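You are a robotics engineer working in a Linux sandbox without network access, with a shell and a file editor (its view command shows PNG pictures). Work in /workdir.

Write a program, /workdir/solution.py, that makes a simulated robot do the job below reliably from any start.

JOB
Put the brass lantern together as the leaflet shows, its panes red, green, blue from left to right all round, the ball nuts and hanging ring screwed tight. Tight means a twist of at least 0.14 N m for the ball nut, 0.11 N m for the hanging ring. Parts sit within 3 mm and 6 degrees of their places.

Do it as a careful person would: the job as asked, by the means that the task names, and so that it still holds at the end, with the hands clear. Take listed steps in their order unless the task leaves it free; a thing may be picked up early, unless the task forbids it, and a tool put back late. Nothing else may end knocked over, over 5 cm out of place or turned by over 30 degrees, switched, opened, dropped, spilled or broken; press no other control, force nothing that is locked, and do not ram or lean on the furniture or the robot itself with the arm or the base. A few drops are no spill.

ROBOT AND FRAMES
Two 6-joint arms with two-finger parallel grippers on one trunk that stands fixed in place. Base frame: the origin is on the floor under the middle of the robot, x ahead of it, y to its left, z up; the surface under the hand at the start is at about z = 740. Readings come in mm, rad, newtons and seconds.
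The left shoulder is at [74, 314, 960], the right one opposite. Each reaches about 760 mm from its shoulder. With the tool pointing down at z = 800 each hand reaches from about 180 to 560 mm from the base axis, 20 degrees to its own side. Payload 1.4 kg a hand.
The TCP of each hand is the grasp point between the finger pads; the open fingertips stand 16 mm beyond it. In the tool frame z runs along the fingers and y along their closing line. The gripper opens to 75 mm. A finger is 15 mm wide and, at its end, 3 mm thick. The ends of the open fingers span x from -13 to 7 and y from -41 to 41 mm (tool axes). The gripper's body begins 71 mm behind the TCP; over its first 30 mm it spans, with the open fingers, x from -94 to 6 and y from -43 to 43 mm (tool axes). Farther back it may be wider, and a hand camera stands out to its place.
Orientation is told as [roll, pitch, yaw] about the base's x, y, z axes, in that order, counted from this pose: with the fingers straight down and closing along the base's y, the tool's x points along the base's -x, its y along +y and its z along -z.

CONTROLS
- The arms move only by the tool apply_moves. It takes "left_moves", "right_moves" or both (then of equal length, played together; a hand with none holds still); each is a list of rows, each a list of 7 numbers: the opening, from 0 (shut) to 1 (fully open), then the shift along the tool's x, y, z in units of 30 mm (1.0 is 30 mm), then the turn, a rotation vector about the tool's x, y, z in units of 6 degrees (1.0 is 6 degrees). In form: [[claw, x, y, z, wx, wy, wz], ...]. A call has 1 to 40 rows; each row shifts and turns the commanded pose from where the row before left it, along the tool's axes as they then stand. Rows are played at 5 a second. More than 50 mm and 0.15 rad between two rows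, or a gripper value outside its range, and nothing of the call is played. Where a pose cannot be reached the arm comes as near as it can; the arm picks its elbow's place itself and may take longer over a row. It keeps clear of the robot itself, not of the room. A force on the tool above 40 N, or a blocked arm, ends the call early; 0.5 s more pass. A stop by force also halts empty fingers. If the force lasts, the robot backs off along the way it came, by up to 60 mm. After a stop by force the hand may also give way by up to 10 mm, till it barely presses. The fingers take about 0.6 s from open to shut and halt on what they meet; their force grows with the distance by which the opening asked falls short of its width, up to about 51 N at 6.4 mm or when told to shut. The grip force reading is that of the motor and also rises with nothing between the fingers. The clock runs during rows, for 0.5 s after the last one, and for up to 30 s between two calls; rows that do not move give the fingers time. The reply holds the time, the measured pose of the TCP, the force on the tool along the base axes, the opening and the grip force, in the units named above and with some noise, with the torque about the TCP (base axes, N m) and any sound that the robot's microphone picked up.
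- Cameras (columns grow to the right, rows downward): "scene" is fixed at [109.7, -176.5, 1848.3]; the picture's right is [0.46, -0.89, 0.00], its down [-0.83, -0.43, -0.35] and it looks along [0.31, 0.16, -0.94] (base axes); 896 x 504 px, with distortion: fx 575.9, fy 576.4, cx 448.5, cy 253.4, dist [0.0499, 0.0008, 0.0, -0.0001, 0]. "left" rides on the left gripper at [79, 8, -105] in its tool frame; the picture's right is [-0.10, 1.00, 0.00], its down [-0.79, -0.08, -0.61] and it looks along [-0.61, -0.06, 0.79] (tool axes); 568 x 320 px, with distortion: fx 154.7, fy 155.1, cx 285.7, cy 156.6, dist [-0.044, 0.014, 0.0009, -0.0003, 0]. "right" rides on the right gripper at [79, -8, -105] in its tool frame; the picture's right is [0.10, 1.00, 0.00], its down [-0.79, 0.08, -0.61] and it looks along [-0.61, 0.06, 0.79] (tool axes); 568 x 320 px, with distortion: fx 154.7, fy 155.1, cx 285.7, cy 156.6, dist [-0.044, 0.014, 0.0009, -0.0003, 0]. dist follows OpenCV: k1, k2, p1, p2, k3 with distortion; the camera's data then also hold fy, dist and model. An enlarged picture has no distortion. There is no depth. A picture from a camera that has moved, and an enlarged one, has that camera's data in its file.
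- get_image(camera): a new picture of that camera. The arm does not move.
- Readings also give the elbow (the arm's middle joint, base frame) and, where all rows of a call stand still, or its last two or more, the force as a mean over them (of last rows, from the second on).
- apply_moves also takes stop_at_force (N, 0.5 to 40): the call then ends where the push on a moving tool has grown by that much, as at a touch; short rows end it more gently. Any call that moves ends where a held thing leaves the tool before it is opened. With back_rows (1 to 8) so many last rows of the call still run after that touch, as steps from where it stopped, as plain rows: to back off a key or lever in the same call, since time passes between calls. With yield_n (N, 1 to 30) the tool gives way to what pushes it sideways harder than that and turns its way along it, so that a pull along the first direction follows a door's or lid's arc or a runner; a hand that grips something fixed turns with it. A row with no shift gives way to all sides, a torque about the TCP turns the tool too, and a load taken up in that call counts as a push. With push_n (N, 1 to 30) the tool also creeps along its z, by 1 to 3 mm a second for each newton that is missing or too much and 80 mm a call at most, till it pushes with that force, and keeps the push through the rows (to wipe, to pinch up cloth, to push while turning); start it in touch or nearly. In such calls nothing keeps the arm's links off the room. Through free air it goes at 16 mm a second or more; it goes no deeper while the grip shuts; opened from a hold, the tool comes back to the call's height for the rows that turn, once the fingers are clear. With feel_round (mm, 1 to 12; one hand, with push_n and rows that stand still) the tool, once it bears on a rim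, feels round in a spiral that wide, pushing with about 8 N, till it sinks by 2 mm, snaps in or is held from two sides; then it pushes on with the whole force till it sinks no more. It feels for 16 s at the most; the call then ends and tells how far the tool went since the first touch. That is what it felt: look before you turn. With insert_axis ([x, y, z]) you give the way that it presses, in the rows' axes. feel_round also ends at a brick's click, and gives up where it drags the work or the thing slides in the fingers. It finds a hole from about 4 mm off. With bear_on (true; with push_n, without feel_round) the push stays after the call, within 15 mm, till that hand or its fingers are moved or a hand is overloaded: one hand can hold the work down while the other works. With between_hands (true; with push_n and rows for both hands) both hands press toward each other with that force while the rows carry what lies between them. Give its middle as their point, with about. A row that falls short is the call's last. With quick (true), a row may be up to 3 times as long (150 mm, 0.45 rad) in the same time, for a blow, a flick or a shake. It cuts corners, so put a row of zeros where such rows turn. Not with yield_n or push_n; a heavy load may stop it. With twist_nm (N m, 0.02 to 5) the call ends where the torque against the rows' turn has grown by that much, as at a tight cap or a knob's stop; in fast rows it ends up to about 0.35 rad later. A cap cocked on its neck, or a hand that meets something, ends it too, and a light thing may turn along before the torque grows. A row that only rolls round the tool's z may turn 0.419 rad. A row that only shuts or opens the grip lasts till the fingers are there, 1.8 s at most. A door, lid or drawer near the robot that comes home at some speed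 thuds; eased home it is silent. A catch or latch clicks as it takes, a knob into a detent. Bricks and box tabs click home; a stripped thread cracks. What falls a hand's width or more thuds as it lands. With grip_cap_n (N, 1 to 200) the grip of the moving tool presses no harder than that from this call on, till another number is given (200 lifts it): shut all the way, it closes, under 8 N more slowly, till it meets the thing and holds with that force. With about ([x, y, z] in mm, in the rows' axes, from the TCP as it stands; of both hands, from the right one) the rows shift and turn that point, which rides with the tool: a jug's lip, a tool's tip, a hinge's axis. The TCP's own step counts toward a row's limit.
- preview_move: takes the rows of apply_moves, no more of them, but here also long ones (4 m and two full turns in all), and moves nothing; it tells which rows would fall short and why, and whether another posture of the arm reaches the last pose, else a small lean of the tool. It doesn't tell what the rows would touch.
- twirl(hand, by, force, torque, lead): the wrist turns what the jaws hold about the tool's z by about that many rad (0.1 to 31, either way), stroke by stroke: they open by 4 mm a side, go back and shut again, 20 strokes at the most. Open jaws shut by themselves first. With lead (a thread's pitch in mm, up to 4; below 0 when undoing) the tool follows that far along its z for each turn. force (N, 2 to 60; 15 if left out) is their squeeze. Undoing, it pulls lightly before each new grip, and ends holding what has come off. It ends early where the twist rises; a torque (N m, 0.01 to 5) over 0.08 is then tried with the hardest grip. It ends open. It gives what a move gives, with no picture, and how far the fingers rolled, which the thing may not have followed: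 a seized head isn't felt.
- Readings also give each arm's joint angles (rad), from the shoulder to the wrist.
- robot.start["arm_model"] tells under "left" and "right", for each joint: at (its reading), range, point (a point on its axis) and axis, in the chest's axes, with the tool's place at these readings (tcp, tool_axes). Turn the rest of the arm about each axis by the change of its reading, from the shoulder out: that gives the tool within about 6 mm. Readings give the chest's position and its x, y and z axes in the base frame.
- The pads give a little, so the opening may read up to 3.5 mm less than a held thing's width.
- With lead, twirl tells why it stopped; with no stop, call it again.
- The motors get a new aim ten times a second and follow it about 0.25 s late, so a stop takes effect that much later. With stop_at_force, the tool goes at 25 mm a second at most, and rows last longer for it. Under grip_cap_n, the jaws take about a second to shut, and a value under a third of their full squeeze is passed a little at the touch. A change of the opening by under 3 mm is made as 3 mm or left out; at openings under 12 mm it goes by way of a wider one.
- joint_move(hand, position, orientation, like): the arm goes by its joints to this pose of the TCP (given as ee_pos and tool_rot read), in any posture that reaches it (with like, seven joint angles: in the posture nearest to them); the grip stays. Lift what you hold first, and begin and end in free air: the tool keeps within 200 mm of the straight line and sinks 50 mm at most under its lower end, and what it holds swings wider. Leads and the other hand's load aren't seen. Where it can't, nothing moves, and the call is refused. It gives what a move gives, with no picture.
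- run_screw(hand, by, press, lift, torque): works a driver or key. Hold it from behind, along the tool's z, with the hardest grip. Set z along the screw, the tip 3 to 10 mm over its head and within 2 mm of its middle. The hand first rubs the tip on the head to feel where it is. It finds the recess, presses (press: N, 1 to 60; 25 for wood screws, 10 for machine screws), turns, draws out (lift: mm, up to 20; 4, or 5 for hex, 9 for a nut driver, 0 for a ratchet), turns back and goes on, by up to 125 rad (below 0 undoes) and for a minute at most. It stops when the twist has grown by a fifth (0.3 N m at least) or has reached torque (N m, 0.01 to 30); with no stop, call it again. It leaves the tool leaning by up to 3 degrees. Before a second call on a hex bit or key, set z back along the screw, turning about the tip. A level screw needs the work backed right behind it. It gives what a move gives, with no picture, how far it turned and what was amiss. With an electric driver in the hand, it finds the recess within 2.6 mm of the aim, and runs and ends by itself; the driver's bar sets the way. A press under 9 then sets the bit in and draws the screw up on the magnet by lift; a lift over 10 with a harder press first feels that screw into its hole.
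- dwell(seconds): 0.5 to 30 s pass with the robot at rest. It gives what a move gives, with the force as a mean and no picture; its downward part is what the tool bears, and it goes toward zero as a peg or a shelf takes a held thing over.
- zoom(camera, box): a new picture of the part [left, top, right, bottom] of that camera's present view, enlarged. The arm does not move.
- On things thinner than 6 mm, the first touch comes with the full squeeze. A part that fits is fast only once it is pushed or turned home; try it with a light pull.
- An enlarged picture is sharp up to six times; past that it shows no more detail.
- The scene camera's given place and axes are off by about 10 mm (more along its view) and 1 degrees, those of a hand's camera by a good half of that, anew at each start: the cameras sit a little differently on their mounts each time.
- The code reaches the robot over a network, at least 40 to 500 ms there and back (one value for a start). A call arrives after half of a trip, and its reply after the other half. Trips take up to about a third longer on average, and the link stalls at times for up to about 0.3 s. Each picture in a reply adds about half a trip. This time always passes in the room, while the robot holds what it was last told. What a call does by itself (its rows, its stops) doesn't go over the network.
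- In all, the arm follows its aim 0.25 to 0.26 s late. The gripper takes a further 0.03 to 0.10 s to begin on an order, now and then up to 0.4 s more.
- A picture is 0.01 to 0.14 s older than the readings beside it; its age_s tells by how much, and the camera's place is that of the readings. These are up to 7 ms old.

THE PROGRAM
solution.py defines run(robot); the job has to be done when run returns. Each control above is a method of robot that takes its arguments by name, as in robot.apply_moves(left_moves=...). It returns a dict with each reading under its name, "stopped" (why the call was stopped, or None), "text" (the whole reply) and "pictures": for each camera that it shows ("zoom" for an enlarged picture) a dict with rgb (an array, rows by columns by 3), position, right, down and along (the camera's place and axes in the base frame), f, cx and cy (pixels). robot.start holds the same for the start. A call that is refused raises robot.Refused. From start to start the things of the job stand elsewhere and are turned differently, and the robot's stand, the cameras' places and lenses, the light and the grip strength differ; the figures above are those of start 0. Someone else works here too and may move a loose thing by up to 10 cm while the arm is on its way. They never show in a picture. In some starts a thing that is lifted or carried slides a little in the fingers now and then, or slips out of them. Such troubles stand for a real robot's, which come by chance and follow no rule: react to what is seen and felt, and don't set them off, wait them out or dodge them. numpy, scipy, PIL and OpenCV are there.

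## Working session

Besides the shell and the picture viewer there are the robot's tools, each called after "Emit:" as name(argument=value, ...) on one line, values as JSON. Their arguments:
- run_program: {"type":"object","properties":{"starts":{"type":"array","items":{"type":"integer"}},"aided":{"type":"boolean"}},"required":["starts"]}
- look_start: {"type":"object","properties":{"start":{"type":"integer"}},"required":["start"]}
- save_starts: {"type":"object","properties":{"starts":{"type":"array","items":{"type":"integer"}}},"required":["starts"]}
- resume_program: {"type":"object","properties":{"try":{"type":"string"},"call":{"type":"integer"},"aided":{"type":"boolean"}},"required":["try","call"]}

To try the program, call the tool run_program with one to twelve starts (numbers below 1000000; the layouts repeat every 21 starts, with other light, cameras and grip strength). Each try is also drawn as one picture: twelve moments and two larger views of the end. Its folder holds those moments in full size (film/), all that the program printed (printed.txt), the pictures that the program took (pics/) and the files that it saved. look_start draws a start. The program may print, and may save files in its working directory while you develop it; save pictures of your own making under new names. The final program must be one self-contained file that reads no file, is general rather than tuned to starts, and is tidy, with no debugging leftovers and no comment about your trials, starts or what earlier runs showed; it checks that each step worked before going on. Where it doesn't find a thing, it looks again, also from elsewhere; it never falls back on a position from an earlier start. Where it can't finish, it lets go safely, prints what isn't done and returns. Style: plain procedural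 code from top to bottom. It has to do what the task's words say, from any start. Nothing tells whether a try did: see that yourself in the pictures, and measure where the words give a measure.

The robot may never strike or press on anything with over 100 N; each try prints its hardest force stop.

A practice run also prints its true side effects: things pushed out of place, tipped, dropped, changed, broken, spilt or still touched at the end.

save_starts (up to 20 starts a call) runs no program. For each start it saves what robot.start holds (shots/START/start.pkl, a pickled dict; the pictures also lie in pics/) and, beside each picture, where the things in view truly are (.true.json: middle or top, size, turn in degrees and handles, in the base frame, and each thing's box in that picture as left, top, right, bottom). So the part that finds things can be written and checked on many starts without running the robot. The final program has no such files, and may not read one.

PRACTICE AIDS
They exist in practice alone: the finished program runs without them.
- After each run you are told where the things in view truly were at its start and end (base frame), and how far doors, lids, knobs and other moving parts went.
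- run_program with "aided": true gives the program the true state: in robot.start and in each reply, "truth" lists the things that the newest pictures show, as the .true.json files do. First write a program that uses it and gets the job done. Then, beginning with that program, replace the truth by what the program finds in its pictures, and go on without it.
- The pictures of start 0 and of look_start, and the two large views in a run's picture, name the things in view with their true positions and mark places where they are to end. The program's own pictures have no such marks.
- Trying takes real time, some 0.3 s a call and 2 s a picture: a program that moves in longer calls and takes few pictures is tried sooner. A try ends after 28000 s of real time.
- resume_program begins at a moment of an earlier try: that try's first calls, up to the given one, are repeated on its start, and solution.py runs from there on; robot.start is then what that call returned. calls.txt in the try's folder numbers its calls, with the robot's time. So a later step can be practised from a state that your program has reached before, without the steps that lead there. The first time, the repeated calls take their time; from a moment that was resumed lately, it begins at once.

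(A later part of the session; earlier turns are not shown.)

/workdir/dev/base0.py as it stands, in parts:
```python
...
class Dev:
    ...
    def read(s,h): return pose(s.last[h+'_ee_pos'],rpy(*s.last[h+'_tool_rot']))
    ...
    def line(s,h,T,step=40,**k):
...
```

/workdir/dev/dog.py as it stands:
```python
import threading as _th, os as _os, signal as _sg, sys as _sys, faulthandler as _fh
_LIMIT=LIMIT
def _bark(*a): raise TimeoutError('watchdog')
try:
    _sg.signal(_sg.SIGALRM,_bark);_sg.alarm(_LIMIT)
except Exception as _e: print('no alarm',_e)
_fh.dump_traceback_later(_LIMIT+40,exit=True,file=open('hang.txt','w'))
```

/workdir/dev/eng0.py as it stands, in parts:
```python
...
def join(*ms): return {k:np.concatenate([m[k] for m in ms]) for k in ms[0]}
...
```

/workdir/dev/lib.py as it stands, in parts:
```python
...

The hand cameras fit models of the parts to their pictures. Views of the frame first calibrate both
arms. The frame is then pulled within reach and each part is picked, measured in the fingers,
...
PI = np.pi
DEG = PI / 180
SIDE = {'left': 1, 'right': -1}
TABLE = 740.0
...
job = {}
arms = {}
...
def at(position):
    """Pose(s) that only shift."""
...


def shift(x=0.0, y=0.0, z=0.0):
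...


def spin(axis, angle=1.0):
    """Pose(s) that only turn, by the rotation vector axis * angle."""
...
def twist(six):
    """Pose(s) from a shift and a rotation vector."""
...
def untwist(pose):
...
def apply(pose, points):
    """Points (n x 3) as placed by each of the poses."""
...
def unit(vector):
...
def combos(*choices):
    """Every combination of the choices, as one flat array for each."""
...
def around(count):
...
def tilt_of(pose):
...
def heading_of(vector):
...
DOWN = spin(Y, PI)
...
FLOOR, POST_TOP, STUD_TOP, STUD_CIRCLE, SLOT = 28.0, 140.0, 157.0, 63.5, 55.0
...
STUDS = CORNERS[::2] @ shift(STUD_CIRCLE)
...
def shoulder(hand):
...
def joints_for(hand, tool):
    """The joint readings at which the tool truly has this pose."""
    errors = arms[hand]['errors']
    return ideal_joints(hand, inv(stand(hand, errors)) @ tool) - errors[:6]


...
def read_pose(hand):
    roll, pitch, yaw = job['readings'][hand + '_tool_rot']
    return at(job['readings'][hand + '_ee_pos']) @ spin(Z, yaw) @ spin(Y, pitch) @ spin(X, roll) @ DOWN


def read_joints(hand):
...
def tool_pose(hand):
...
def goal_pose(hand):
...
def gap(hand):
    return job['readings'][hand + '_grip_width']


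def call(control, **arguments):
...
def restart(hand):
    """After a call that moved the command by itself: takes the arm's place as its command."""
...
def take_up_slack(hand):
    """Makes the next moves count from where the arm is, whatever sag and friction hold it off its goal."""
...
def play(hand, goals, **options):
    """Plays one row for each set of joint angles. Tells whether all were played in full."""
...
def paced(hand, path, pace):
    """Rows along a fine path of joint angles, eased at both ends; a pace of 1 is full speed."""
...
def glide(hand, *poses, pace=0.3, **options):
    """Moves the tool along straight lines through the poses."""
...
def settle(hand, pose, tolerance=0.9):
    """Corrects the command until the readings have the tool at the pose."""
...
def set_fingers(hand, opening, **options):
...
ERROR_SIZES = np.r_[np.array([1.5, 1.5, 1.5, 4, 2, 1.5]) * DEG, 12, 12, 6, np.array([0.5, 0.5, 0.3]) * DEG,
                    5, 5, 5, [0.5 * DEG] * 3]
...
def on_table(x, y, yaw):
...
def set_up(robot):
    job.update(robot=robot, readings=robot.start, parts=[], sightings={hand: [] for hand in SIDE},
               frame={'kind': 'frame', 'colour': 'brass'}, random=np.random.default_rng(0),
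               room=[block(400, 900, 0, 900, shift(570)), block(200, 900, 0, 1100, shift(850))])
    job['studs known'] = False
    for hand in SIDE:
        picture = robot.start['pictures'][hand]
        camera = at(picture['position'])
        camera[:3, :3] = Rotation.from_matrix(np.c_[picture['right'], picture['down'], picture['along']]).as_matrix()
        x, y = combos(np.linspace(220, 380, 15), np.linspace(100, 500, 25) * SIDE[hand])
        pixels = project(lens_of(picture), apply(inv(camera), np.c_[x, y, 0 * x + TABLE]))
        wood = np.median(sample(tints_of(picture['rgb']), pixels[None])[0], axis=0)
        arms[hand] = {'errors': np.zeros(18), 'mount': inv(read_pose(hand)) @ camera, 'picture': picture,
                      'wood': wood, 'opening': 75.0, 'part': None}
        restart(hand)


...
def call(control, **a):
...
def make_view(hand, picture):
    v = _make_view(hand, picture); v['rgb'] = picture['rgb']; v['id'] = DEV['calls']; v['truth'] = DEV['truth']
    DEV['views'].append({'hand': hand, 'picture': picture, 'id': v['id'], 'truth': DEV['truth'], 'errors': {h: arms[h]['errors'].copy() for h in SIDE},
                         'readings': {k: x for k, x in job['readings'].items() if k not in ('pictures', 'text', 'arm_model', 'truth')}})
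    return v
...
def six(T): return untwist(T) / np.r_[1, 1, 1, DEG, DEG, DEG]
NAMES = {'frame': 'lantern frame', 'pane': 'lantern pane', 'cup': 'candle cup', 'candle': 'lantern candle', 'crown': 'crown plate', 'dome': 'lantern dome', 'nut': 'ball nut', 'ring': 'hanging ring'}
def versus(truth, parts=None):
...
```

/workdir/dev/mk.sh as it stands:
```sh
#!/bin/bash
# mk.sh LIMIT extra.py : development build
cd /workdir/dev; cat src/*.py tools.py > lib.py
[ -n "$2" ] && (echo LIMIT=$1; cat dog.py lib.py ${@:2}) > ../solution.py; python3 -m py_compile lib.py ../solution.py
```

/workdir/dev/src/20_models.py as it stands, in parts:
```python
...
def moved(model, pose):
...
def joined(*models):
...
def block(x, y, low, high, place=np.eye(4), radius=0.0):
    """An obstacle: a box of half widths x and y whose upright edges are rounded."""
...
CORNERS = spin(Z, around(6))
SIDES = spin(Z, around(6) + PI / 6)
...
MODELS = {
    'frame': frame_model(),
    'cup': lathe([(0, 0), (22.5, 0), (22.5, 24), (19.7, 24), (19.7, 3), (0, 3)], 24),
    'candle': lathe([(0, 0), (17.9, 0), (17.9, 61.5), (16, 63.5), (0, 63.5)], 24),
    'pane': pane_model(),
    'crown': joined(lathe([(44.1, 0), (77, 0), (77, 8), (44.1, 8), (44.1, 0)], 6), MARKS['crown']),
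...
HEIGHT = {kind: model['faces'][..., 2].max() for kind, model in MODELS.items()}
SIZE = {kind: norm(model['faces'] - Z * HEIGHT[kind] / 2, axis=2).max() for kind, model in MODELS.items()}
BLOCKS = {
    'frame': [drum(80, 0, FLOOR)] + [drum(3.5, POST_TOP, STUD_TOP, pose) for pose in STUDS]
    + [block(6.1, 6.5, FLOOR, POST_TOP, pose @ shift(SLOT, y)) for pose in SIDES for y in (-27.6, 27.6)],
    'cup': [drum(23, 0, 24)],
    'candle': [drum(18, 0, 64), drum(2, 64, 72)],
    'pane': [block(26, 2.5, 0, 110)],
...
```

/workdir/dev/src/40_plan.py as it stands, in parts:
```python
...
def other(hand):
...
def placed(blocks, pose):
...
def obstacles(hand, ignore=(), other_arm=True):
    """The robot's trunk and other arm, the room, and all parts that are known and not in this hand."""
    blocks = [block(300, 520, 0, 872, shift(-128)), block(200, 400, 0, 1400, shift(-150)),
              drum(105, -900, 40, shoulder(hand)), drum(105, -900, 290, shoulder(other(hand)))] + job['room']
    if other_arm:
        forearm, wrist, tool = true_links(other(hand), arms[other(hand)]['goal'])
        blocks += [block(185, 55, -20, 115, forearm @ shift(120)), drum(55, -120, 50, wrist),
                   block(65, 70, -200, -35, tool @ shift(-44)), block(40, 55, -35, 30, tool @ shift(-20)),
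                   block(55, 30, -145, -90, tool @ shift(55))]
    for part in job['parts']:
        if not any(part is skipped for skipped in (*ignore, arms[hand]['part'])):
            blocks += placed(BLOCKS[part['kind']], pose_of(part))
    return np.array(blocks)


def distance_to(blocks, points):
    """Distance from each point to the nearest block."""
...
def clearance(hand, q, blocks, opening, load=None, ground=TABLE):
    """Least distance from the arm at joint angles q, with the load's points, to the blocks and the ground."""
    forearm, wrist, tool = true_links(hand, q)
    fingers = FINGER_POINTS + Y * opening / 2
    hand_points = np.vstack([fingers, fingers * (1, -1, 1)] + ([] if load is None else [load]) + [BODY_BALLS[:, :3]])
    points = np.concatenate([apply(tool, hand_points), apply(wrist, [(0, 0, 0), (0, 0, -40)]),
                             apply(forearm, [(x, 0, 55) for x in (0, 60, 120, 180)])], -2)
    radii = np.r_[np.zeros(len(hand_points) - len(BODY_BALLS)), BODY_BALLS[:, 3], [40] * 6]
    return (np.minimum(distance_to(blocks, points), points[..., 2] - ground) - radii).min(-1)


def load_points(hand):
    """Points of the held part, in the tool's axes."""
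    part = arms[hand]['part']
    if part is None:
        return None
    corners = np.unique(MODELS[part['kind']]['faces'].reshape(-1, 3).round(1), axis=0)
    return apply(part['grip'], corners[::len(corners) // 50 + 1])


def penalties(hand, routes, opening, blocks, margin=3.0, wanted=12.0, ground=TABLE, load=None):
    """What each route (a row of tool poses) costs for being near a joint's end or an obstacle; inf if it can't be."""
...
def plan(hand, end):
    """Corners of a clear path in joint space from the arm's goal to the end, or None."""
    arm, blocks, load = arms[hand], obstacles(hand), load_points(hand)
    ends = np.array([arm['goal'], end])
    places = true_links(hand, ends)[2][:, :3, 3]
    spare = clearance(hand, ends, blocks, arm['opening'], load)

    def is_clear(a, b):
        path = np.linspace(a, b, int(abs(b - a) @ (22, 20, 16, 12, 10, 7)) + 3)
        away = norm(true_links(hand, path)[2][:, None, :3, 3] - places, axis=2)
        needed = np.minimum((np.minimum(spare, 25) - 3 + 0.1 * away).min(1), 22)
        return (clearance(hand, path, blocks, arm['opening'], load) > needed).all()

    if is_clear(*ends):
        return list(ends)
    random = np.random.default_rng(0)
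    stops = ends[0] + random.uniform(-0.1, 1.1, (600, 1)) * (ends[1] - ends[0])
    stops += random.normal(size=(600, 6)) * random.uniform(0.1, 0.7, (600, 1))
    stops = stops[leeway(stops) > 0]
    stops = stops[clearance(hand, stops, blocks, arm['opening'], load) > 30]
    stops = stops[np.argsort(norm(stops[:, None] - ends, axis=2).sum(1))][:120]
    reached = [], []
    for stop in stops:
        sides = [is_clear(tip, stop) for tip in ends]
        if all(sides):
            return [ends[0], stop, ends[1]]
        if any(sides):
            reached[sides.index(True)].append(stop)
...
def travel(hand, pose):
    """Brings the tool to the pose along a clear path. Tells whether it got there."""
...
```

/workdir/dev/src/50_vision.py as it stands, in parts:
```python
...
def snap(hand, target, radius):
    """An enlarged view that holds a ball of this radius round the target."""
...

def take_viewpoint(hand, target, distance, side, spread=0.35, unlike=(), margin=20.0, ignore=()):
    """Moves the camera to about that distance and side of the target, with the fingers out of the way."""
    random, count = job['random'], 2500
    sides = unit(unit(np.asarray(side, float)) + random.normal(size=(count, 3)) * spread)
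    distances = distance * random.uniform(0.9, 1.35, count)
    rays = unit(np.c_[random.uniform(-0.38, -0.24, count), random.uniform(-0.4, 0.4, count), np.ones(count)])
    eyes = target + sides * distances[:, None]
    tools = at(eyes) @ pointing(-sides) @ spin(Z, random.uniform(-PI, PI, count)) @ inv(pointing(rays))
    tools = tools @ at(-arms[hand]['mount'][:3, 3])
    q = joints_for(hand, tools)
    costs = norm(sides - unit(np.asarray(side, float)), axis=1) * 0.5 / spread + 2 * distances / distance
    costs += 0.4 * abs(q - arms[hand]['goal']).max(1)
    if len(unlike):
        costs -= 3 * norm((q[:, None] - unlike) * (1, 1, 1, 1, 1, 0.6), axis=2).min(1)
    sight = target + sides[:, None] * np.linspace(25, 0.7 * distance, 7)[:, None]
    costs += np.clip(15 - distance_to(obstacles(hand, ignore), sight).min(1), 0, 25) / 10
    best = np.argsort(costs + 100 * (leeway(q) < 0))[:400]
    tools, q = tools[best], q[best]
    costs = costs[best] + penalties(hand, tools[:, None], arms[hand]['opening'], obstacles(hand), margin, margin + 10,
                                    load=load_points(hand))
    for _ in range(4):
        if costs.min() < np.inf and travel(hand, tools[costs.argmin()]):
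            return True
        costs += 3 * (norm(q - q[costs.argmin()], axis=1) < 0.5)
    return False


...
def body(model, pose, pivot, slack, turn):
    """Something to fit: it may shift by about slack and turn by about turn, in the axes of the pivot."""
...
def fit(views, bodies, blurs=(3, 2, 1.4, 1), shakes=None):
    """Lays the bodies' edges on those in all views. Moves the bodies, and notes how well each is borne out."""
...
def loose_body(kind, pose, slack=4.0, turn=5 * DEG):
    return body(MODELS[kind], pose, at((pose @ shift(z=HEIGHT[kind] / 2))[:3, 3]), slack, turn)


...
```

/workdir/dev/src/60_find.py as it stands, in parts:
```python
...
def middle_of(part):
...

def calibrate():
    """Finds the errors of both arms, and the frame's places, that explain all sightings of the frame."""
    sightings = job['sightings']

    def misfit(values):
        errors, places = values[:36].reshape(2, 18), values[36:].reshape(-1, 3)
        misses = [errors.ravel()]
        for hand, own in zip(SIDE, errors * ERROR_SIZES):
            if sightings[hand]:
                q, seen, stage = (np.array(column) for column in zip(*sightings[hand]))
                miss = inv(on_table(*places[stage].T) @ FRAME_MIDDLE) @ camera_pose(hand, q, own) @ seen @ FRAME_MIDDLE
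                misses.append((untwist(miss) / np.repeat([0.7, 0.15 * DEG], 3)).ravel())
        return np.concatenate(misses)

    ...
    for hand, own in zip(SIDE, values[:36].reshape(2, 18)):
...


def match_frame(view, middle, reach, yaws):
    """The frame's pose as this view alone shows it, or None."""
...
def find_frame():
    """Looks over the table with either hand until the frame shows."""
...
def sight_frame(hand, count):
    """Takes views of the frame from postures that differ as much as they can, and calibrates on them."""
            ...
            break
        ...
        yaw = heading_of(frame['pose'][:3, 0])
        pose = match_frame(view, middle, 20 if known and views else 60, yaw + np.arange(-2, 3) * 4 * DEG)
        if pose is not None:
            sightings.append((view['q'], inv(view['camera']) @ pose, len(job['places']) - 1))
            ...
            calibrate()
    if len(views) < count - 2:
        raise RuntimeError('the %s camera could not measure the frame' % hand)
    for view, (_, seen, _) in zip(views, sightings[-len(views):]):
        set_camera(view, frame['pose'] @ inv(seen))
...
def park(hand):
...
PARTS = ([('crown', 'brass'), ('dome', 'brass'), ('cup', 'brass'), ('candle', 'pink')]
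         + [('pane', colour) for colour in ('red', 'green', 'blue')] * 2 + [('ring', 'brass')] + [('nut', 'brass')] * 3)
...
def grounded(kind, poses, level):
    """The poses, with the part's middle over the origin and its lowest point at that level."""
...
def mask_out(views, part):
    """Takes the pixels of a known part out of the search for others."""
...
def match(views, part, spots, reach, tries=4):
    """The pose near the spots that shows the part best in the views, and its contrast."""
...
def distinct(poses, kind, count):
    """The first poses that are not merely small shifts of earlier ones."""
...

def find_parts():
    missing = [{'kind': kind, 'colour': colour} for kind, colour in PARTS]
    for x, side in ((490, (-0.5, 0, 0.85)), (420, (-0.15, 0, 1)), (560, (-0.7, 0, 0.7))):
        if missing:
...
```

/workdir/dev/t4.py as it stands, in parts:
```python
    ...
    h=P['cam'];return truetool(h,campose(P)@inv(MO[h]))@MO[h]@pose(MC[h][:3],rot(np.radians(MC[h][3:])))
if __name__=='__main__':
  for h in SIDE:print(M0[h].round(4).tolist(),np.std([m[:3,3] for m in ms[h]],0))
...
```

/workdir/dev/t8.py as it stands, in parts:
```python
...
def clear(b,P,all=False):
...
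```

```bash
cd /workdir/dev; python3 - <<'E'
import re
def sub(f,a,b):
    s=open(f).read(); assert s.count(a)==1,(f,a,s.count(a)); open(f,'w').write(s.replace(a,b))
P='src/40_plan.py'
sub(P,"block(200, 400, 0, 1400, shift(-150))","block(200, 200, 0, 1400, shift(-150))")
sub(P,"""    return (np.minimum(distance_to(blocks, points), points[..., 2] - ground) - radii).min(-1)""",
"""    heights = points[..., 2] - ground + np.where(radii > 0, -5, 5)
    return (np.minimum(distance_to(blocks, points), heights) - radii).min(-1)""")
sub(P,'''"""Least distance from the arm at joint angles q, with the load's points, to the blocks and the ground."""''',
'''"""Least distance from the arm at joint angles q to the blocks and the ground. Fingertips may brush the ground."""''')
sub(P,"apply(part['grip'], corners","apply(inv(part['grip']), corners")
sub(P,"spare = clearance(hand, ends, blocks, arm['opening'], load)","spare = clearance(hand, ends, blocks, gap(hand), load)")
sub(P,"(clearance(hand, path, blocks, arm['opening'], load) > needed)","(clearance(hand, path, blocks, gap(hand), load) > needed)")
sub(P,"clearance(hand, stops, blocks, arm['opening'], load)","clearance(hand, stops, blocks, gap(hand), load)")
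V='src/50_vision.py'
sub(V,"unlike=(), margin=20.0, ignore=()):","unlike=(), margin=20.0, ignore=(), keep_off=()):")
sub(V,"""    costs = costs[best] + penalties(hand, tools[:, None], arms[hand]['opening'], obstacles(hand), margin, margin + 10,
                                    load=load_points(hand))
""","""    blocks = np.array([*obstacles(hand), *keep_off])
    costs = costs[best] + penalties(hand, tools[:, None], gap(hand), blocks, margin, margin + 10, load=load_points(hand))
""")
sub(V,"""    return body(MODELS[kind], pose, at((pose @ shift(z=HEIGHT[kind] / 2))[:3, 3]), slack, turn)""",
"""    turns = turn * np.array([1, 1, 0.001 if kind in ROUND else 1])
    return body(MODELS[kind], pose, pose @ shift(z=HEIGHT[kind] / 2), slack, turns)""")
sub('src/20_models.py',"GLASS = ","ROUND = ('cup', 'candle', 'nut')\nGLASS = ")
F='src/60_find.py'
sub(F,"""        pose = match_frame(view, middle, 20 if known and views else 60, yaw + np.arange(-2, 3) * 4 * DEG)
""","""        reach, yaws = (20, np.arange(-2, 3) * 4 * DEG) if known and views else (60, np.arange(-4, 4) * 7.5 * DEG)
        pose = match_frame(view, middle, reach, yaw + yaws)
""")
sub(F,"""    if len(views) < count - 2:
        raise RuntimeError('the %s camera could not measure the frame' % hand)
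""","""    if len(views) < max(count - 2, 1):
        return False
""")
sub(F,"""    calibrate()


def set_camera""","""    calibrate()
    return True


def set_camera""")
sub(F,"""def find_parts():
    missing = [{'kind': kind, 'colour': colour} for kind, colour in PARTS]
""","""def find_parts(missing):
""")
s=open(F).read().rstrip()+'''


def map_room():
    """Replaces the unknown space over the table by the rack's holders, the leaflet and what lies behind."""
    panes = [part['pose'] for part in job['parts'] if part['kind'] == 'pane']
    x, y = np.median(panes, axis=0)[:2, 3]
    leaflet = shift(x + 115, y - 550, TABLE) @ spin(Y, 22 * DEG) @ shift(100)
    job.update(holders=panes, table_edge=x - 325,
               room=[block(100, 300, 0, 330, leaflet), block(200, 900, 0, 1100, shift(x + 470))]
               + [block(23, 12, 0, 20, pose) for pose in panes])


def others_masked(view, part):
    for known in job['parts']:
        if known is not part and not any(known is arm['part'] for arm in arms.values()):
            mask_out([view], known)
    return view


def locate(hand, part):
    """Measures the part from close by, searching for it if it has moved. Gives the view."""
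    kind = part['kind']
    for attempt, reach in enumerate((25, 130, 25, 200, 25, 0, 25, 25)):
        middle = middle_of(part)
        side = unit(shoulder(hand)[:3, 3] - middle) @ spin(Z, job['random'].choice((-0.7, 0.7)))[:3, :3] + 0.5 * Z
        if not reach:
            find_parts([part])
        elif take_viewpoint(hand, middle, 165 + SIZE[kind] + 0.7 * reach, side, 0.3, ignore=[part]):
            view = others_masked(snap(hand, middle, SIZE[kind] + min(reach, 130)), part)
            pose, score = match([view], part, [middle], reach)
            if score > 0.45:
                found = loose_body(kind, pose)
                fit([view], [found], shakes=[0.01])
                part['pose'] = found['pose']
                if reach == 25 and found['score'] > 0.35:
                    return view
    raise RuntimeError('the %s could not be measured' % kind)


'''
open(F,'w').write(s)
E
cat > src/70_grip.py <<'E'
# ---------------------------------------------------------------- picking and putting down

WIDTH = {'frame': 24.5, 'cup': 45, 'candle': 36, 'pane': 5, 'crown': 28.5, 'dome': 22, 'nut': 21.5, 'ring': 21.5}
SQUEEZE = {'frame': 60, 'cup': 20, 'candle': 20, 'pane': 25, 'crown': 60, 'dome': 60, 'nut': 25, 'ring': 25}
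SPARE = 18.0
# The heights over its seat at which a part is steered on the way in.
STAGES = {'cup': (138, 60, 11), 'candle': (136, 27), 'pane': (116,), 'crown': (21,), 'dome': (42, 13),
          'nut': (13,), 'ring': (13,)}


def grip_poses(point, yaw, pitch, depth):
    """Tool poses that put the fingertips that deep past the point. They close level and lean about that line."""
    return point @ spin(Z, yaw) @ spin(Y, pitch) @ DOWN @ shift(1, 0, depth - 16)


def grips_on(kind):
    """The ways to hold a part for setting it in, as tool poses in its axes, and what each costs."""
    if kind == 'pane':
        yaw, pitch, offset = combos([0, PI], np.linspace(-0.7, 0.7, 15), [-4, 0, 4, 8])
        return grip_poses(shift(z=102), yaw, pitch, 8) @ shift(offset), abs(pitch) + 0.03 * abs(offset)
    if kind == 'crown':
        side, yaw, pitch = combos(np.arange(6), [-PI / 2, PI / 2], np.linspace(-0.6, 0.6, 7))
        return grip_poses(SIDES[side] @ shift(52.4, 0, 4), yaw, pitch, 6), 1.5 * abs(pitch)
    if kind in ('nut', 'ring'):
        yaw = around(24 if kind == 'nut' else 2)
        return shift(z=19) @ spin(Z, yaw) @ DOWN, 0 * yaw
    height, depth, pitches = {'cup': (20, 4, np.linspace(-0.45, -0.25, 5)), 'candle': (55, 7, np.linspace(-0.8, 0.8, 9)),
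                              'dome': (79, 5, np.linspace(-0.9, 0.9, 10))}[kind]
    yaw, pitch = combos(around(24), pitches)
    return grip_poses(shift(z=height), yaw, pitch, depth), 0.5 * abs(pitch)


def seats_like(kind, seat):
    """All poses in the frame that are as good as this seat."""
    return seat @ spin(Z, around({'pane': 2, 'crown': 3, 'dome': 6}.get(kind, 24)))


def seat_costs(hand, part, seats, grips):
    """The cost of setting the part in at each of the seats (columns) with each of the grips (rows)."""
    kind = part['kind']
    heights = shift(z=np.array([STAGES[kind][0] + 5, min(STAGES[kind][0], 25), 3]))
    routes = (job['frame']['pose'] @ seats[:, None] @ heights) @ grips[:, None, None]
    _, first, same = np.unique(routes[:, :, 0].reshape(-1, 16).round(2) + 0.0, axis=0, return_index=True, return_inverse=True)
    tight = (-4, 3) if kind == 'cup' else (-1, 6)
    costs = penalties(hand, routes.reshape(-1, 3, 4, 4)[first], WIDTH[kind] + 3, obstacles(hand, [part], False), *tight)
    return costs[same.ravel()].reshape(len(grips), len(seats))


def lowest_point(part):
    return apply(part['pose'], MODELS[part['kind']]['faces'].reshape(-1, 3))[:, 2].min()


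def pick_costs(hand, part, grips, width):
    tools = part['pose'] @ grips
    routes = np.stack([tools @ shift(z=-45), tools @ shift(z=-20), tools, shift(z=35) @ tools], 1)
    ground = lowest_point(part) - (8 if part['kind'] == 'crown' else 0)
    return penalties(hand, routes, width + SPARE, obstacles(hand, [part], False), 0, 10, ground)


def holds(hand, width):
    return max(width - 5, 0.8) < gap(hand) < width + 4


def grasp(hand, part, grip, width, views):
    """Checks the part's place once more from just before it, and shuts the fingers on it."""
    kind = part['kind']
    set_fingers(hand, width + SPARE)
    if not travel(hand, part['pose'] @ grip @ shift(z=-45)):
        return False
    near = snap(hand, middle_of(part), SIZE[kind] + 20)
    found = loose_body(kind, part['pose'])
    fit([near], [found], (5, 3, 2, 1.4, 1), [0.01])
    if found['score'] < 0.3:
        return False
    fit([near] + views, [found], shakes=[0.01] + [1.5] * len(views))
    part.update(pose=found['pose'], grip=grip)
    tool = part['pose'] @ grip
    take_up_slack(hand)
    if glide(hand, tool @ shift(z=-20)):
        settle(hand, tool @ shift(z=-20))
        glide(hand, tool, pace=0.2)
        set_fingers(hand, 0, grip_cap_n=SQUEEZE[kind])
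        if holds(hand, width):
            arms[hand]['part'] = part
            return True
    let_go(hand, width + SPARE, -Z @ tool[:3, :3].T * 45)
    return False


def let_go(hand, opening, retreat):
    arms[hand]['part'] = None
    set_fingers(hand, opening)
    glide(hand, at(retreat) @ goal_pose(hand))


def lift(hand, width):
    glide(hand, shift(z=35) @ goal_pose(hand), pace=0.2)
    return still_holds(hand, width)


def still_holds(hand, width):
    """Tells whether the part is still in the fingers; if not, notes where to look for it."""
    part = arms[hand]['part']
    if holds(hand, width):
        return True
    below = (tool_pose(hand) @ inv(part['grip']))[:3, 3]
    part['pose'], arms[hand]['part'] = shift(below[0], below[1], TABLE), None
    return False


def pick_for(hand, part, seat, view):
    """Picks the part with a grip that lets it be set in. Gives None if there is no such grip."""
    kind = part['kind']
    grips, costs = grips_on(kind)
    costs = costs + pick_costs(hand, part, grips, WIDTH[kind])
    best = np.argsort(costs)[:min(np.isfinite(costs).sum(), 120)]
    if len(best):
        costs = costs[best] + seat_costs(hand, part, seats_like(kind, seat), grips[best]).min(1)
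        if costs.min() < np.inf:
            return grasp(hand, part, grips[best[costs.argmin()]], WIDTH[kind], [view]) and lift(hand, WIDTH[kind])
    return None


def free_spots(hand, part):
    """The places on the table before this arm that lie farthest from other things."""
    x, y = combos(job['table_edge'] + np.arange(100, 201, 25), SIDE[hand] * np.arange(100, 481, 20))
    spots = np.c_[x, y, 0 * x + TABLE]
    room = distance_to(obstacles(hand, [part], False), spots + 15 * Z)
    merit = np.minimum(room, 130) - 0.3 * abs(norm(spots[:, :2] - shoulder(hand)[:2, 3], axis=1) - 300)
    return distinct(at(spots[np.argsort(-merit)]), 'nut', 4)


def stand_up(hand, part, view):
    """Brings a part that lies or is hard to reach to a free spot, as nearly upright as the wrist can turn it."""
    kind, axis = part['kind'], part['pose'][:3, 2]
    height, width = {'ring': (32.5, 39), 'nut': (8, 21.5), 'candle': (42, 36), 'cup': (14, 45), 'dome': (79, 22)}[kind]
    if kind in ROUND and abs(axis[2]) < 0.9:
        part['pose'] = at(part['pose'][:3, 3]) @ spin(Z, heading_of(axis)) @ spin(Y, tilt_of(part['pose']))
    yaws = [-PI / 2, PI / 2] if kind == 'ring' else around(24)
    grips = grip_poses(shift(z=height), *combos(yaws, np.arange(-2.5, 2.51, 0.1)), 5)
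    tools = part['pose'] @ grips
    grips = grips[(tools[:, 2, 2] < -0.5) & (abs(tools[:, 2, 1]) < 0.45)]
    costs = pick_costs(hand, part, grips, width) + 6 * abs((part['pose'] @ grips)[:, 2, 1])
    grips, costs = grips[costs < np.inf], costs[costs < np.inf]
    if not len(grips):
        return False
    best = np.argsort(costs + 3 * grips[:, 2, 2])[:30]
    tips = np.array([0, -9, 9, -18, 18, -27, 27, -97, 97]) * DEG
    index, tip = combos(best, tips)
    leaning = grounded(kind, spin(grips[index, :3, 1], tip), 1.0)
    usable = (leaning @ grips[index])[:, 2, 2] < -0.4
    index, tip, leaning = index[usable], tip[usable], leaning[usable]
    choice, heading, spot = combos(np.arange(len(index)), around(12), np.arange(4))
    rests = np.array(free_spots(hand, part))[spot] @ spin(Z, heading) @ leaning[choice]
    tools = rests @ grips[index[choice]]
    costs = costs[index[choice]] + 8 * np.minimum(abs(tip[choice]), 1) + 0.1 * spot
    routes = np.stack([shift(z=30) @ tools, tools, tools @ shift(z=-45)], 1)
    costs += penalties(hand, routes, width + SPARE, obstacles(hand, [part], False), 0, 12)
    best = costs.argmin()
    if costs[best] == np.inf or not grasp(hand, part, grips[index[choice[best]]], width, [view]) or not lift(hand, width):
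        return False
    return put_down(hand, rests[best], width)


def put_down(hand, rest, width):
    part = arms[hand]['part']
    tool = rest @ part['grip']
    if not travel(hand, shift(z=30) @ tool) and holds(hand, width):
        raise RuntimeError('no way to put the %s down' % part['kind'])
    settle(hand, shift(z=30) @ tool)
    glide(hand, shift(z=-2) @ tool, pace=0.15)
    if not still_holds(hand, width):
        return False
    part['pose'] = rest
    let_go(hand, width + SPARE, -45 * tool[:3, 2])
    return True


# ---------------------------------------------------------------- bringing the frame within reach

def work_place():
    """A free spot where both hands reach over the finished lantern."""
    x, y = combos(max(285, job['table_edge'] + 80) + np.arange(0, 31, 10), np.arange(90, 181, 10))
    blocks = np.array([row for part in job['parts'] if part is not job['frame']
                       for row in placed(BLOCKS[part['kind']], part['pose'])])
    crowding = np.clip(135 - distance_to(blocks, np.c_[x, y, 0 * x + TABLE + 15]), 0, None)
    best = (np.hypot(x - 285, y - 160) + 3 * crowding).argmin()
    return np.array([x[best], y[best], TABLE])


def pull_frame(step):
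    """Slides the frame by a post, by that step or as much of it as an arm can."""
    frame, options = job['frame'], []
    post, yaw, pitch = combos(np.arange(6), [0, PI], np.linspace(-1, 1, 21))
    grips = grip_poses(CORNERS[post] @ shift(63.5, 0, 72), yaw, pitch, 12)
    trailing = 1 - (frame['pose'] @ CORNERS[post])[:, :3, 0] @ unit(step)
    for hand in SIDE:
        tools = frame['pose'] @ grips
        costs = trailing + penalties(hand, tools[:, None] @ shift(z=np.array([-45, -20, 0])), WIDTH['frame'] + SPARE,
                                     obstacles(hand, (), False), 2, 8)
        for share in (1, 0.7, 0.4):
            routes = at(np.linspace(0, 1.05 * share, 5)[:, None] * step) @ tools[:, None]
            routes = np.concatenate([routes, routes[:, -1:] @ shift(z=-50)], 1)
            total = costs + 5 * (1 - share) + penalties(hand, routes, WIDTH['frame'], obstacles(hand, [frame], False), 8, 25)
            options.append((total.min(), hand, grips[total.argmin()], share))
    cost, hand, grip, share = min(options, key=lambda option: option[0])
    if cost == np.inf:
        raise RuntimeError('the frame cannot be reached')
    park(other(hand))
    if grasp(hand, frame, grip, WIDTH['frame'], []):
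        start = tool_pose(hand)
        glide(hand, at(step * share + 10 * unit(step)) @ goal_pose(hand), pace=0.2)
        play(hand, paced(hand, np.linspace(arms[hand]['goal'], read_joints(hand), 5), 0.15))
        frame['pose'] = at((tool_pose(hand) - start)[:3, 3] * (1, 1, 0)) @ frame['pose']
        let_go(hand, WIDTH['frame'] + SPARE, -50 * start[:3, 2])
    follow_frame(hand, 1)


def follow_frame(hand, count):
    """Measures the frame anew after it has been moved."""
    for _ in range(3):
        pose = job['frame']['pose']
        job['places'].append(np.r_[pose[:2, 3], heading_of(pose[:3, 0])])
        if sight_frame(hand, count):
            return
        find_frame()
    raise RuntimeError('the frame could not be measured')


def fetch_frame():
    end = work_place()
    for _ in range(6):
        step = end - job['frame']['pose'][:3, 3]
        if norm(step) < 25:
            break
        pull_frame(step * (1, 0, 0) if step[0] < -60 and abs(step[1]) > 30 else step)
    job['studs known'] = False
    for hand in SIDE:
        park(other(hand))
        if not sight_frame(hand, 4):
            follow_frame(hand, 4)


E
cat > src/80_build.py <<'E'
# ---------------------------------------------------------------- setting the parts in

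# How far over its seat a part first meets what guides it, how exactly it has to be steered there,
# and how far from its axis the guiding happens.
ENTRY = {'cup': (6, 0.6, 0), 'candle': (21, 0.9, 0), 'pane': (112, 0.45, 26), 'crown': (17, 0.6, 63),
         'dome': (8, 0.9, 40), 'nut': (9, 0.6, 0), 'ring': (9, 0.6, 0)}


def lantern():
    return joined(MODELS['frame'], *[moved(MODELS[part['kind']], part['seat']) for part in job['parts'] if 'seat' in part])


def watch(hand, target):
    """Brings this hand's camera to where it sees the target from the side, past the other hand."""
    worker = tool_pose(other(hand))
    side = unit((shoulder(hand)[:3, 3] - target) * (1, 1, 0)) + 0.45 * Z
    path = [block(110, 55, -230, 20, worker @ shift(0, 0, 0)), block(110, 55, -230, 20, shift(z=-100) @ worker)]
    set_fingers(hand, 75)
    return take_viewpoint(hand, target, 215, side, 0.45, keep_off=path)


def measure(hand, part, pose, target):
    """The frame and the part, fitted to what both cameras show round the target."""
    kind = part['kind']
    views = [snap(eye, target, max(SIZE[kind] + 25, 60)) for eye in (hand, other(hand))]
    frame = body(lantern(), job['frame']['pose'], at(target), 2.0, 0.5 * DEG)
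    found = loose_body(kind, pose, 3.0, 3 * DEG)
    fit(views, [frame, found], (6, 4, 3, 2, 1.4, 1, 1), [0.01, 1.5])
    return frame, found


def come_down(hand, pose):
    """Reaches the pose from the same side for every joint, so that friction holds it off by the same amount."""
    q, above = joints_for(hand, np.array([pose, shift(z=6) @ pose]))
    above += (0.005, 0, 0, 0, 0.012, 0.012)
    way = paced(hand, np.linspace(arms[hand]['goal'], above, 10), 0.2)
    return play(hand, way + [above, (above + q) / 2, q, q, q])


def steer(hand, part, seat, height):
    """Brings the held part exactly over its seat at that height. Gives the frame's pose as this arm sees it, or None."""
    kind, frame = part['kind'], job['frame']['pose']
    _, tolerance, radius = ENTRY[kind]
    target = (frame @ seat @ shift(z=height + (15 if kind == 'pane' else 0)))[:3, 3]
    for attempt in range(7):
        base, found = measure(hand, part, tool_pose(hand) @ inv(part['grip']), target)
        if not holds(hand, WIDTH[kind]) or min(base['score'], found['score']) < 0.25:
            return None
        frame, part['grip'] = base['pose'], inv(found['pose']) @ tool_pose(hand)
        wanted = frame @ seat @ shift(z=height)
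        error = untwist(inv(wanted) @ found['pose'])
        miss = np.hypot(norm(error[:2]), radius * error[5]) + 12 * norm(error[3:5])
        if abs(error[2]) < 2 and miss < tolerance * (1 + attempt / 4):
            break
        take_up_slack(hand)
        come_down(hand, wanted @ part['grip'])
    return frame


def held_back(hand):
    return (tool_pose(hand) - goal_pose(hand))[2, 3]


def wiggle(hand, part):
    """Stirs the held part round its place, so that it finds its way past an edge."""
    pose, angles = goal_pose(hand) @ inv(part['grip']), np.arange(24) * 0.9
    sizes = 3.0 * np.sin(np.linspace(0.2, PI, 24))
    offsets = shift(sizes * np.cos(angles), sizes * np.sin(angles)) @ spin(Z, 0.008 * sizes * np.sin(0.6 * angles))
    play(hand, list(joints_for(hand, pose @ offsets @ part['grip'])))


def lower(hand, part, start, end):
    """Lowers the part from the start height over its seat to the end height. Tells whether it went down."""
    take_up_slack(hand)
    top = goal_pose(hand)
    for height in (max(ENTRY[part['kind']][0] - 7, end), end):
        glide(hand, shift(z=height - start) @ top, pace=0.07 if height != end or start < 30 else 0.2)
        if held_back(hand) > 3.5:
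            wiggle(hand, part)
        if held_back(hand) > 3.5:
            glide(hand, top)
            return False
    return True


def bring_over(hand, part, seat):
    """Carries the held part to just above the frame. Gives the best way round for it, or None."""
    kind, seats = part['kind'], seats_like(part['kind'], seat)
    costs = seat_costs(hand, part, seats, part['grip'][None])[0]
    seat = seats[costs.argmin()]
    over = job['frame']['pose'] @ seat @ shift(z=STAGES[kind][0])
    park(other(hand))
    if costs.min() == np.inf or not travel(hand, shift(z=10) @ over @ part['grip']):
        return None
    take_up_slack(hand)
    come_down(hand, shift(z=2) @ over @ part['grip'])
    return seat if watch(other(hand), over[:3, 3] - Z * STAGES[kind][0] / 4) else None


def set_in(hand, part, seat):
    kind = part['kind']
    seat = bring_over(hand, part, seat)
    if seat is None:
        return False
    for _ in range(4):
        for before, height in zip((STAGES[kind][0],) + STAGES[kind], STAGES[kind]):
            if height != before:
                glide(hand, shift(z=height - before) @ goal_pose(hand), pace=0.15)
            if steer(hand, part, seat, height) is None:
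                return False
        if kind in ('nut', 'ring'):
            screw(hand, part, seat, height)
            break
        if lower(hand, part, height, 1.0 if kind == 'cup' else -1.0):
            break
        glide(hand, shift(z=STAGES[kind][0] - height) @ goal_pose(hand), pace=0.15)
    else:
        return False
    let_go(hand, WIDTH[kind] + (6 if kind == 'cup' else 12), Z * (STAGES[kind][0] + (40 if kind == 'ring' else 15)))
    return is_seated(hand, part, seat)


def is_seated(hand, part, seat):
    pose = job['frame']['pose'] @ seat
    base, found = measure(hand, part, pose, (pose @ shift(z=HEIGHT[part['kind']] / 2))[:3, 3])
    measured = inv(base['pose']) @ found['pose']
    error = untwist(inv(seat) @ measured)
    part['pose'] = job['frame']['pose'] @ measured
    if found['score'] > 0.25 and norm(error[:3]) < 3 and norm(error[3:5]) < 4 * DEG:
        part['seat'] = seat @ shift(*error[:2])
    return 'seat' in part


def install(part, seat):
    hand = 'left' if part['kind'] in ('pane', 'nut', 'ring') else 'right'
    for _ in range(7):
        park(other(hand))
        view = locate(hand, part)
        picked = pick_for(hand, part, seat, view)
        if picked is None:
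            stand_up(hand, part, view)
        elif picked:
            if set_in(hand, part, seat):
                return
            if arms[hand]['part'] is not None and still_holds(hand, WIDTH[part['kind']]):
                break
    raise RuntimeError('the %s could not be set in' % part['kind'])


E
sed -i "s/                job\['parts'\].append(job\['frame'\])\n//" src/60_find.py; grep -n "def find_frame" -A16 src/60_find.py
```

```text
53:def find_frame():
54-    """Looks over the table with either hand until the frame shows."""
55-    for hand, y in (('left', 0), ('right', 0), ('left', 250), ('right', -250)) * 2:
56-        spot = np.array([490, y, TABLE + 60])
57-        if take_viewpoint(hand, spot, 380, (-0.5, 0.4 * SIDE[hand], 0.8), margin=40):
58-            pose = match_frame(snap(hand, spot, 230), spot, 220, around(48)[:8])
59-            if pose is not None:
60-                job['frame']['pose'] = pose
61-                job['parts'].append(job['frame'])
62-                job['places'] = [np.r_[pose[:2, 3], heading_of(pose[:3, 0])]]
63-                return
64-        park(hand)
65-    raise RuntimeError('the frame was not found')
66-
67-
68-def sight_frame(hand, count):
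69-    """Takes views of the frame from postures that differ as much as they can, and calibrates on them."""
```

```bash
cd /workdir/dev; python3 - <<'E'
def sub(f,a,b):
    s=open(f).read(); assert s.count(a)==1,(f,a,s.count(a)); open(f,'w').write(s.replace(a,b))
F='src/60_find.py'
sub(F,"""    for hand, y in (('left', 0), ('right', 0), ('left', 250), ('right', -250)) * 2:
        spot = np.array([490, y, TABLE + 60])
""","""    for hand, x, y in (('left', 490, 0), ('right', 490, 0), ('left', 350, 150), ('right', 450, -250), ('left', 490, 250)) * 2:
        spot = np.array([x, y, TABLE + 60])
""")
sub(F,"""                job['frame']['pose'] = pose
                job['parts'].append(job['frame'])
                job['places'] = [np.r_[pose[:2, 3], heading_of(pose[:3, 0])]]
                return
""","""                job['frame']['pose'], job['studs known'] = pose, False
                job['parts'][:1] = [job['frame']]
                return
""")
sub(F,"parts=[], sightings","parts=[], places=[], sightings")
E
cat > src/90_main.py <<'E'
def screw(hand, part, seat, height):
    take_up_slack(hand)
    glide(hand, shift(z=6 - height) @ goal_pose(hand), pace=0.07)
    call('twirl', hand=hand, by=30, force=15, torque=0.22, lead=1.25)
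    restart(hand)


# ---------------------------------------------------------------- the job

def parts_of(kind, colour=None):
    return [part for part in job['parts'] if part['kind'] == kind and colour in (None, part['colour'])]


def install_next(kind, seat, colour=None):
    """Sets in the loose part of that kind that is easiest to get at. Gives its seat."""
    loose = [part for part in parts_of(kind, colour) if 'seat' not in part]
    part = min(loose, key=lambda part: norm(middle_of(part) - shoulder('left')[:3, 3]))
    install(part, seat)
    return part['seat']


def get_ready():
    find_frame()
    follow_frame('left', 7)
    park('left')
    if not sight_frame('right', 7):
        follow_frame('right', 7)
    park('right')
    find_parts([{'kind': kind, 'colour': colour} for kind, colour in PARTS])
    map_room()
    fetch_frame()


def fit_panes():
    """The three panes at the back first, then those in front; seen from outside they run red, green, blue."""
    back = 2 * np.argmax((job['frame']['pose'] @ SIDES[1::2])[:, 0, 0])
    for index, colour in enumerate(('blue', 'red', 'green') * 2):
        install_next('pane', SIDES[(back + index) % 6] @ shift(SLOT, 0, FLOOR) @ spin(Z, PI / 2), colour)


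def assemble():
    cup = install_next('cup', shift(z=FLOOR))
    install_next('candle', cup @ shift(z=3))
    fit_panes()
    install_next('crown', shift(z=POST_TOP))
    for stud in STUDS:
        install_next('nut', stud @ shift(z=POST_TOP + 8))
    dome = install_next('dome', shift(z=POST_TOP))
    install_next('ring', dome @ shift(z=86))


def run(robot):
    set_up(robot)
    get_ready()
    assemble()
E
bash mk.sh
cat > mock.py <<'E'
"""planning-only dry run: ideal arm with errors, vision replaced by the truth"""
import sys,json,glob,pickle,time,traceback
import lib
from lib import *
class Bot:
    def __init__(s,start):
        s.start=start; s.r={k:v for k,v in start.items() if k not in('pictures','arm_model')}; s.r.update(text='',stopped=None); s.pose={}
    def apply_moves(s,left_moves=None,right_moves=None,**o):
        for h,m in (('left',left_moves),('right',right_moves)):
            if m:
                job['readings']=s.r; T=read_pose(h)
                for row in m:
                    assert norm(row[1:4])*30<=50 and norm(row[4:])*6*DEG<=.15,row
                    T=T@twist(np.array(row[1:])*np.repeat([30,6*DEG],3))
                s.r=dict(s.r); s.r[h+'_ee_pos']=T[:3,3]; s.r[h+'_tool_rot']=Rotation.from_matrix((T@inv(DOWN))[:3,:3]).as_euler('xyz')
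                s.r[h+'_grip_width']=m[-1][0]*75 or W['w']; s.r['t']+=len(m)*.2+.7
        return s.r
    def twirl(s,**o): return s.r
W={'w':0}
def truth(n):
    T={}
    for f in glob.glob(f'../shots/{n}/pics/*.true.json'):
        d=json.load(open(f)); d=d if isinstance(d,list) else d['things']
        for t in d: T[(t['name'],tuple(t['centre']))]=t
    return list(T.values())
def fake_fit(views,bodies,*a,**k):
    for b in bodies:b['score']=.6
_grasp=lib.grasp
def grasp(hand,part,grip,width,views):
    W['w']=width; r=_grasp(hand,part,grip,width,views)
    if not r: log('GRASP-FAIL',part['kind'])
    return r
LOG=[]
def log(*a): LOG.append(' '.join(str(x) for x in a))
def wrap(name):
    f=getattr(lib,name)
    def g(*a,**k):
        r=f(*a,**k)
        if r is False or (r is None and name in('bring_over','plan')): log(name+'-FAIL',a[0],W.get('kind'))
        elif name in('stand_up',): log('up%.0f'%(tilt_of(a[1]['pose'])/DEG))
        elif name=='pull_frame': log('pull',job['frame']['pose'][:2,3].round())
        return r
    setattr(lib,name,g)
for n in('stand_up','take_viewpoint','bring_over','pull_frame','plan'): wrap(n)
def match(views,part,*a,**k):
    P=part['pose']
    if 0.05<tilt_of(P)<0.6 and P[2,3]<748 : P=shift(*P[:2,3],TABLE)@spin(Z,heading_of(P[:3,0]))
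    return P,.8
lib.fit=fake_fit; lib.snap=lambda *a:{}; lib.others_masked=lambda v,p:v; lib.match=match; lib.grasp=grasp
lib.sight_frame=lambda h,c:lib.take_viewpoint(h,middle_of(job['frame']),280,unit(shoulder(h)[:3,3]-middle_of(job['frame']))+Z*.6,.6)
_inst=lib.install
def inst(part,seat):
    W['kind']=part['kind']; log('|'+part['kind'][:2])
    try:_inst(part,seat)
    except RuntimeError as e:
        log('ERROR',e,middle_of(part).round()); part['seat']=seat
        for h in SIDE: arms[h]['part']=None
lib.install=inst
def dry(n,seed):
    rnd=np.random.default_rng(seed+100*n); st=pickle.load(open(f'../shots/{n}/start.pkl','rb')); job.clear(); LOG.clear()
    set_up(Bot(st)); t0=time.time()
    for h in SIDE: arms[h]['errors']=rnd.normal(size=18)*ERROR_SIZES*.4; arms[h]['errors'][3]=rnd.choice([-4.5,-2,2,4.5])*DEG
    T=truth(n); cols=['red','green','red','blue','green','blue']; inv_={v:k for k,v in NAMES.items()}
    T.sort(key=lambda t:(t['name']!='lantern frame',t['centre'][0],t['centre'][1]))
    for t in T:
        k=inv_.get(t['name'])
        if not k: continue
        R=spin(Z,rnd.uniform(0,2*PI))@spin(Y,t['tilt']*DEG)@spin(Z,PI/2) if t['tilt']>3 else spin(Z,t['yaw']*DEG)
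        P=at(t['centre'])@R@shift(z=-HEIGHT[k]/2)
        if k=='frame': job['frame']['pose']=on_table(*t['centre'][:2],t['yaw']*DEG); job['parts'].append(job['frame'])
        else: job['parts'].append(dict(kind=k,colour=cols.pop(0) if k=='pane' else 'brass',pose=P))
    try:
        job['room']=[]
        for h in SIDE: park(h)
        map_room(); fetch_frame(); assemble()
    except Exception: log(traceback.format_exc()[-600:])
    print(n,'q4',[round(arms[h]['errors'][3]/DEG) for h in SIDE],' '.join(LOG),'sim %.0f cpu %.0f'%(job['readings']['t'],time.time()-t0),flush=True)
if __name__=='__main__':
    for n in sys.argv[2:]: dry(int(n),int(sys.argv[1]))
E
export OMP_NUM_THREADS=1 OPENBLAS_NUM_THREADS=1; (timeout 500 python3 mock.py 0 0 10 > /tmp/m1 2>&1 &  timeout 500 python3 mock.py 0 7 12 > /tmp/m2 2>&1; wait); cat /tmp/m1 /tmp/m2
```

```text
0 q4 [-4, -2] pull [275.  30.] pull [286. 170.] |cu |ca |pa |pa take_viewpoint-FAIL right pane bring_over-FAIL left pane ERROR the pane could not be set in [455. 360. 803.] |pa |pa |pa take_viewpoint-FAIL right pane bring_over-FAIL left pane ERROR the pane could not be set in [455. 190. 803.] |pa |cr |nu up97 up18 |nu take_viewpoint-FAIL right nut bring_over-FAIL left nut ERROR the nut could not be set in [450. 430. 762.] |nu up97 up18 take_viewpoint-FAIL right nut bring_over-FAIL left nut ERROR the nut could not be set in [295. 475. 755.] |do |ri up0 up0 up0 up0 up0 up0 up0 ERROR the ring could not be set in [295. 480. 767.] sim 807 cpu 39
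10 q4 [4, 2] pull [290. -67.] pull [300. 170.] |cu |ca |pa ~~~~^^^^^^^^^^^^
  File "/workdir/dev/mock.py", line 54, in inst
    try:_inst(part,seat)
        ~~~~~^^^^^^^^^^^
  File "/workdir/dev/lib.py", line 1445, in install
    stand_up(hand, part, view)
    ~~~~~~~~^^^^^^^^^^^^^^^^^^
  File "/workdir/dev/mock.py", line 38, in g
    r=f(*a,**k)
  File "/workdir/dev/lib.py", line 1197, in stand_up
    height, width = {'ring': (32.5, 39), 'nut': (8, 21.5), 'candle': (42, 36), 'cup': (14, 45), 'dome': (79, 22)}[kind]
                    ~~~~~~~~~~~~~~~~~~~~~~~~~~~~~~~~~~~~~~~~~~~~~~~~~~~~~~~~~~~~~~~~~~~~~~~~~~~~~~~~~~~~~~~~~~~~~^^^^^^
KeyError: 'pane'
 sim 160 cpu 3
7 q4 [2, -4] pull [275.  80.] pull [286. 170.] |cu |ca |pa |pa take_viewpoint-FAIL right pane bring_over-FAIL left pane ERROR the pane could not be set in [455. 240. 803.] |pa |pa |pa take_viewpoint-FAIL right pane bring_over-FAIL left pane ERROR the pane could not be set in [455. 410. 803.] |pa |cr |nu up0 take_viewpoint-FAIL right nut bring_over-FAIL left nut ERROR the nut could not be set in [295. 460. 756.] |nu up0 |nu up97 up9 |do |ri sim 693 cpu 20
12 q4 [-4, -4] pull [ 275. -120.] pull [285. 170.] |cu |ca |pa |pa take_viewpoint-FAIL right pane bring_over-FAIL left pane ERROR the pane could not be set in [455. 210. 803.] |pa |pa |pa take_viewpoint-FAIL right pane bring_over-FAIL left pane ERROR the pane could not be set in [455.  40. 803.] |pa |cr |nu |nu take_viewpoint-FAIL right nut bring_over-FAIL left nut ERROR the nut could not be set in [450. 335. 762.] |nu plan-FAIL left nut up18 take_viewpoint-FAIL right nut bring_over-FAIL left nut ERROR the nut could not be set in [342. 403. 755.] |do |ri up97 up18 up0 up0 up0 up0 up0 ERROR the ring could not be set in [345. 400. 767.] sim 725 cpu 32
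```

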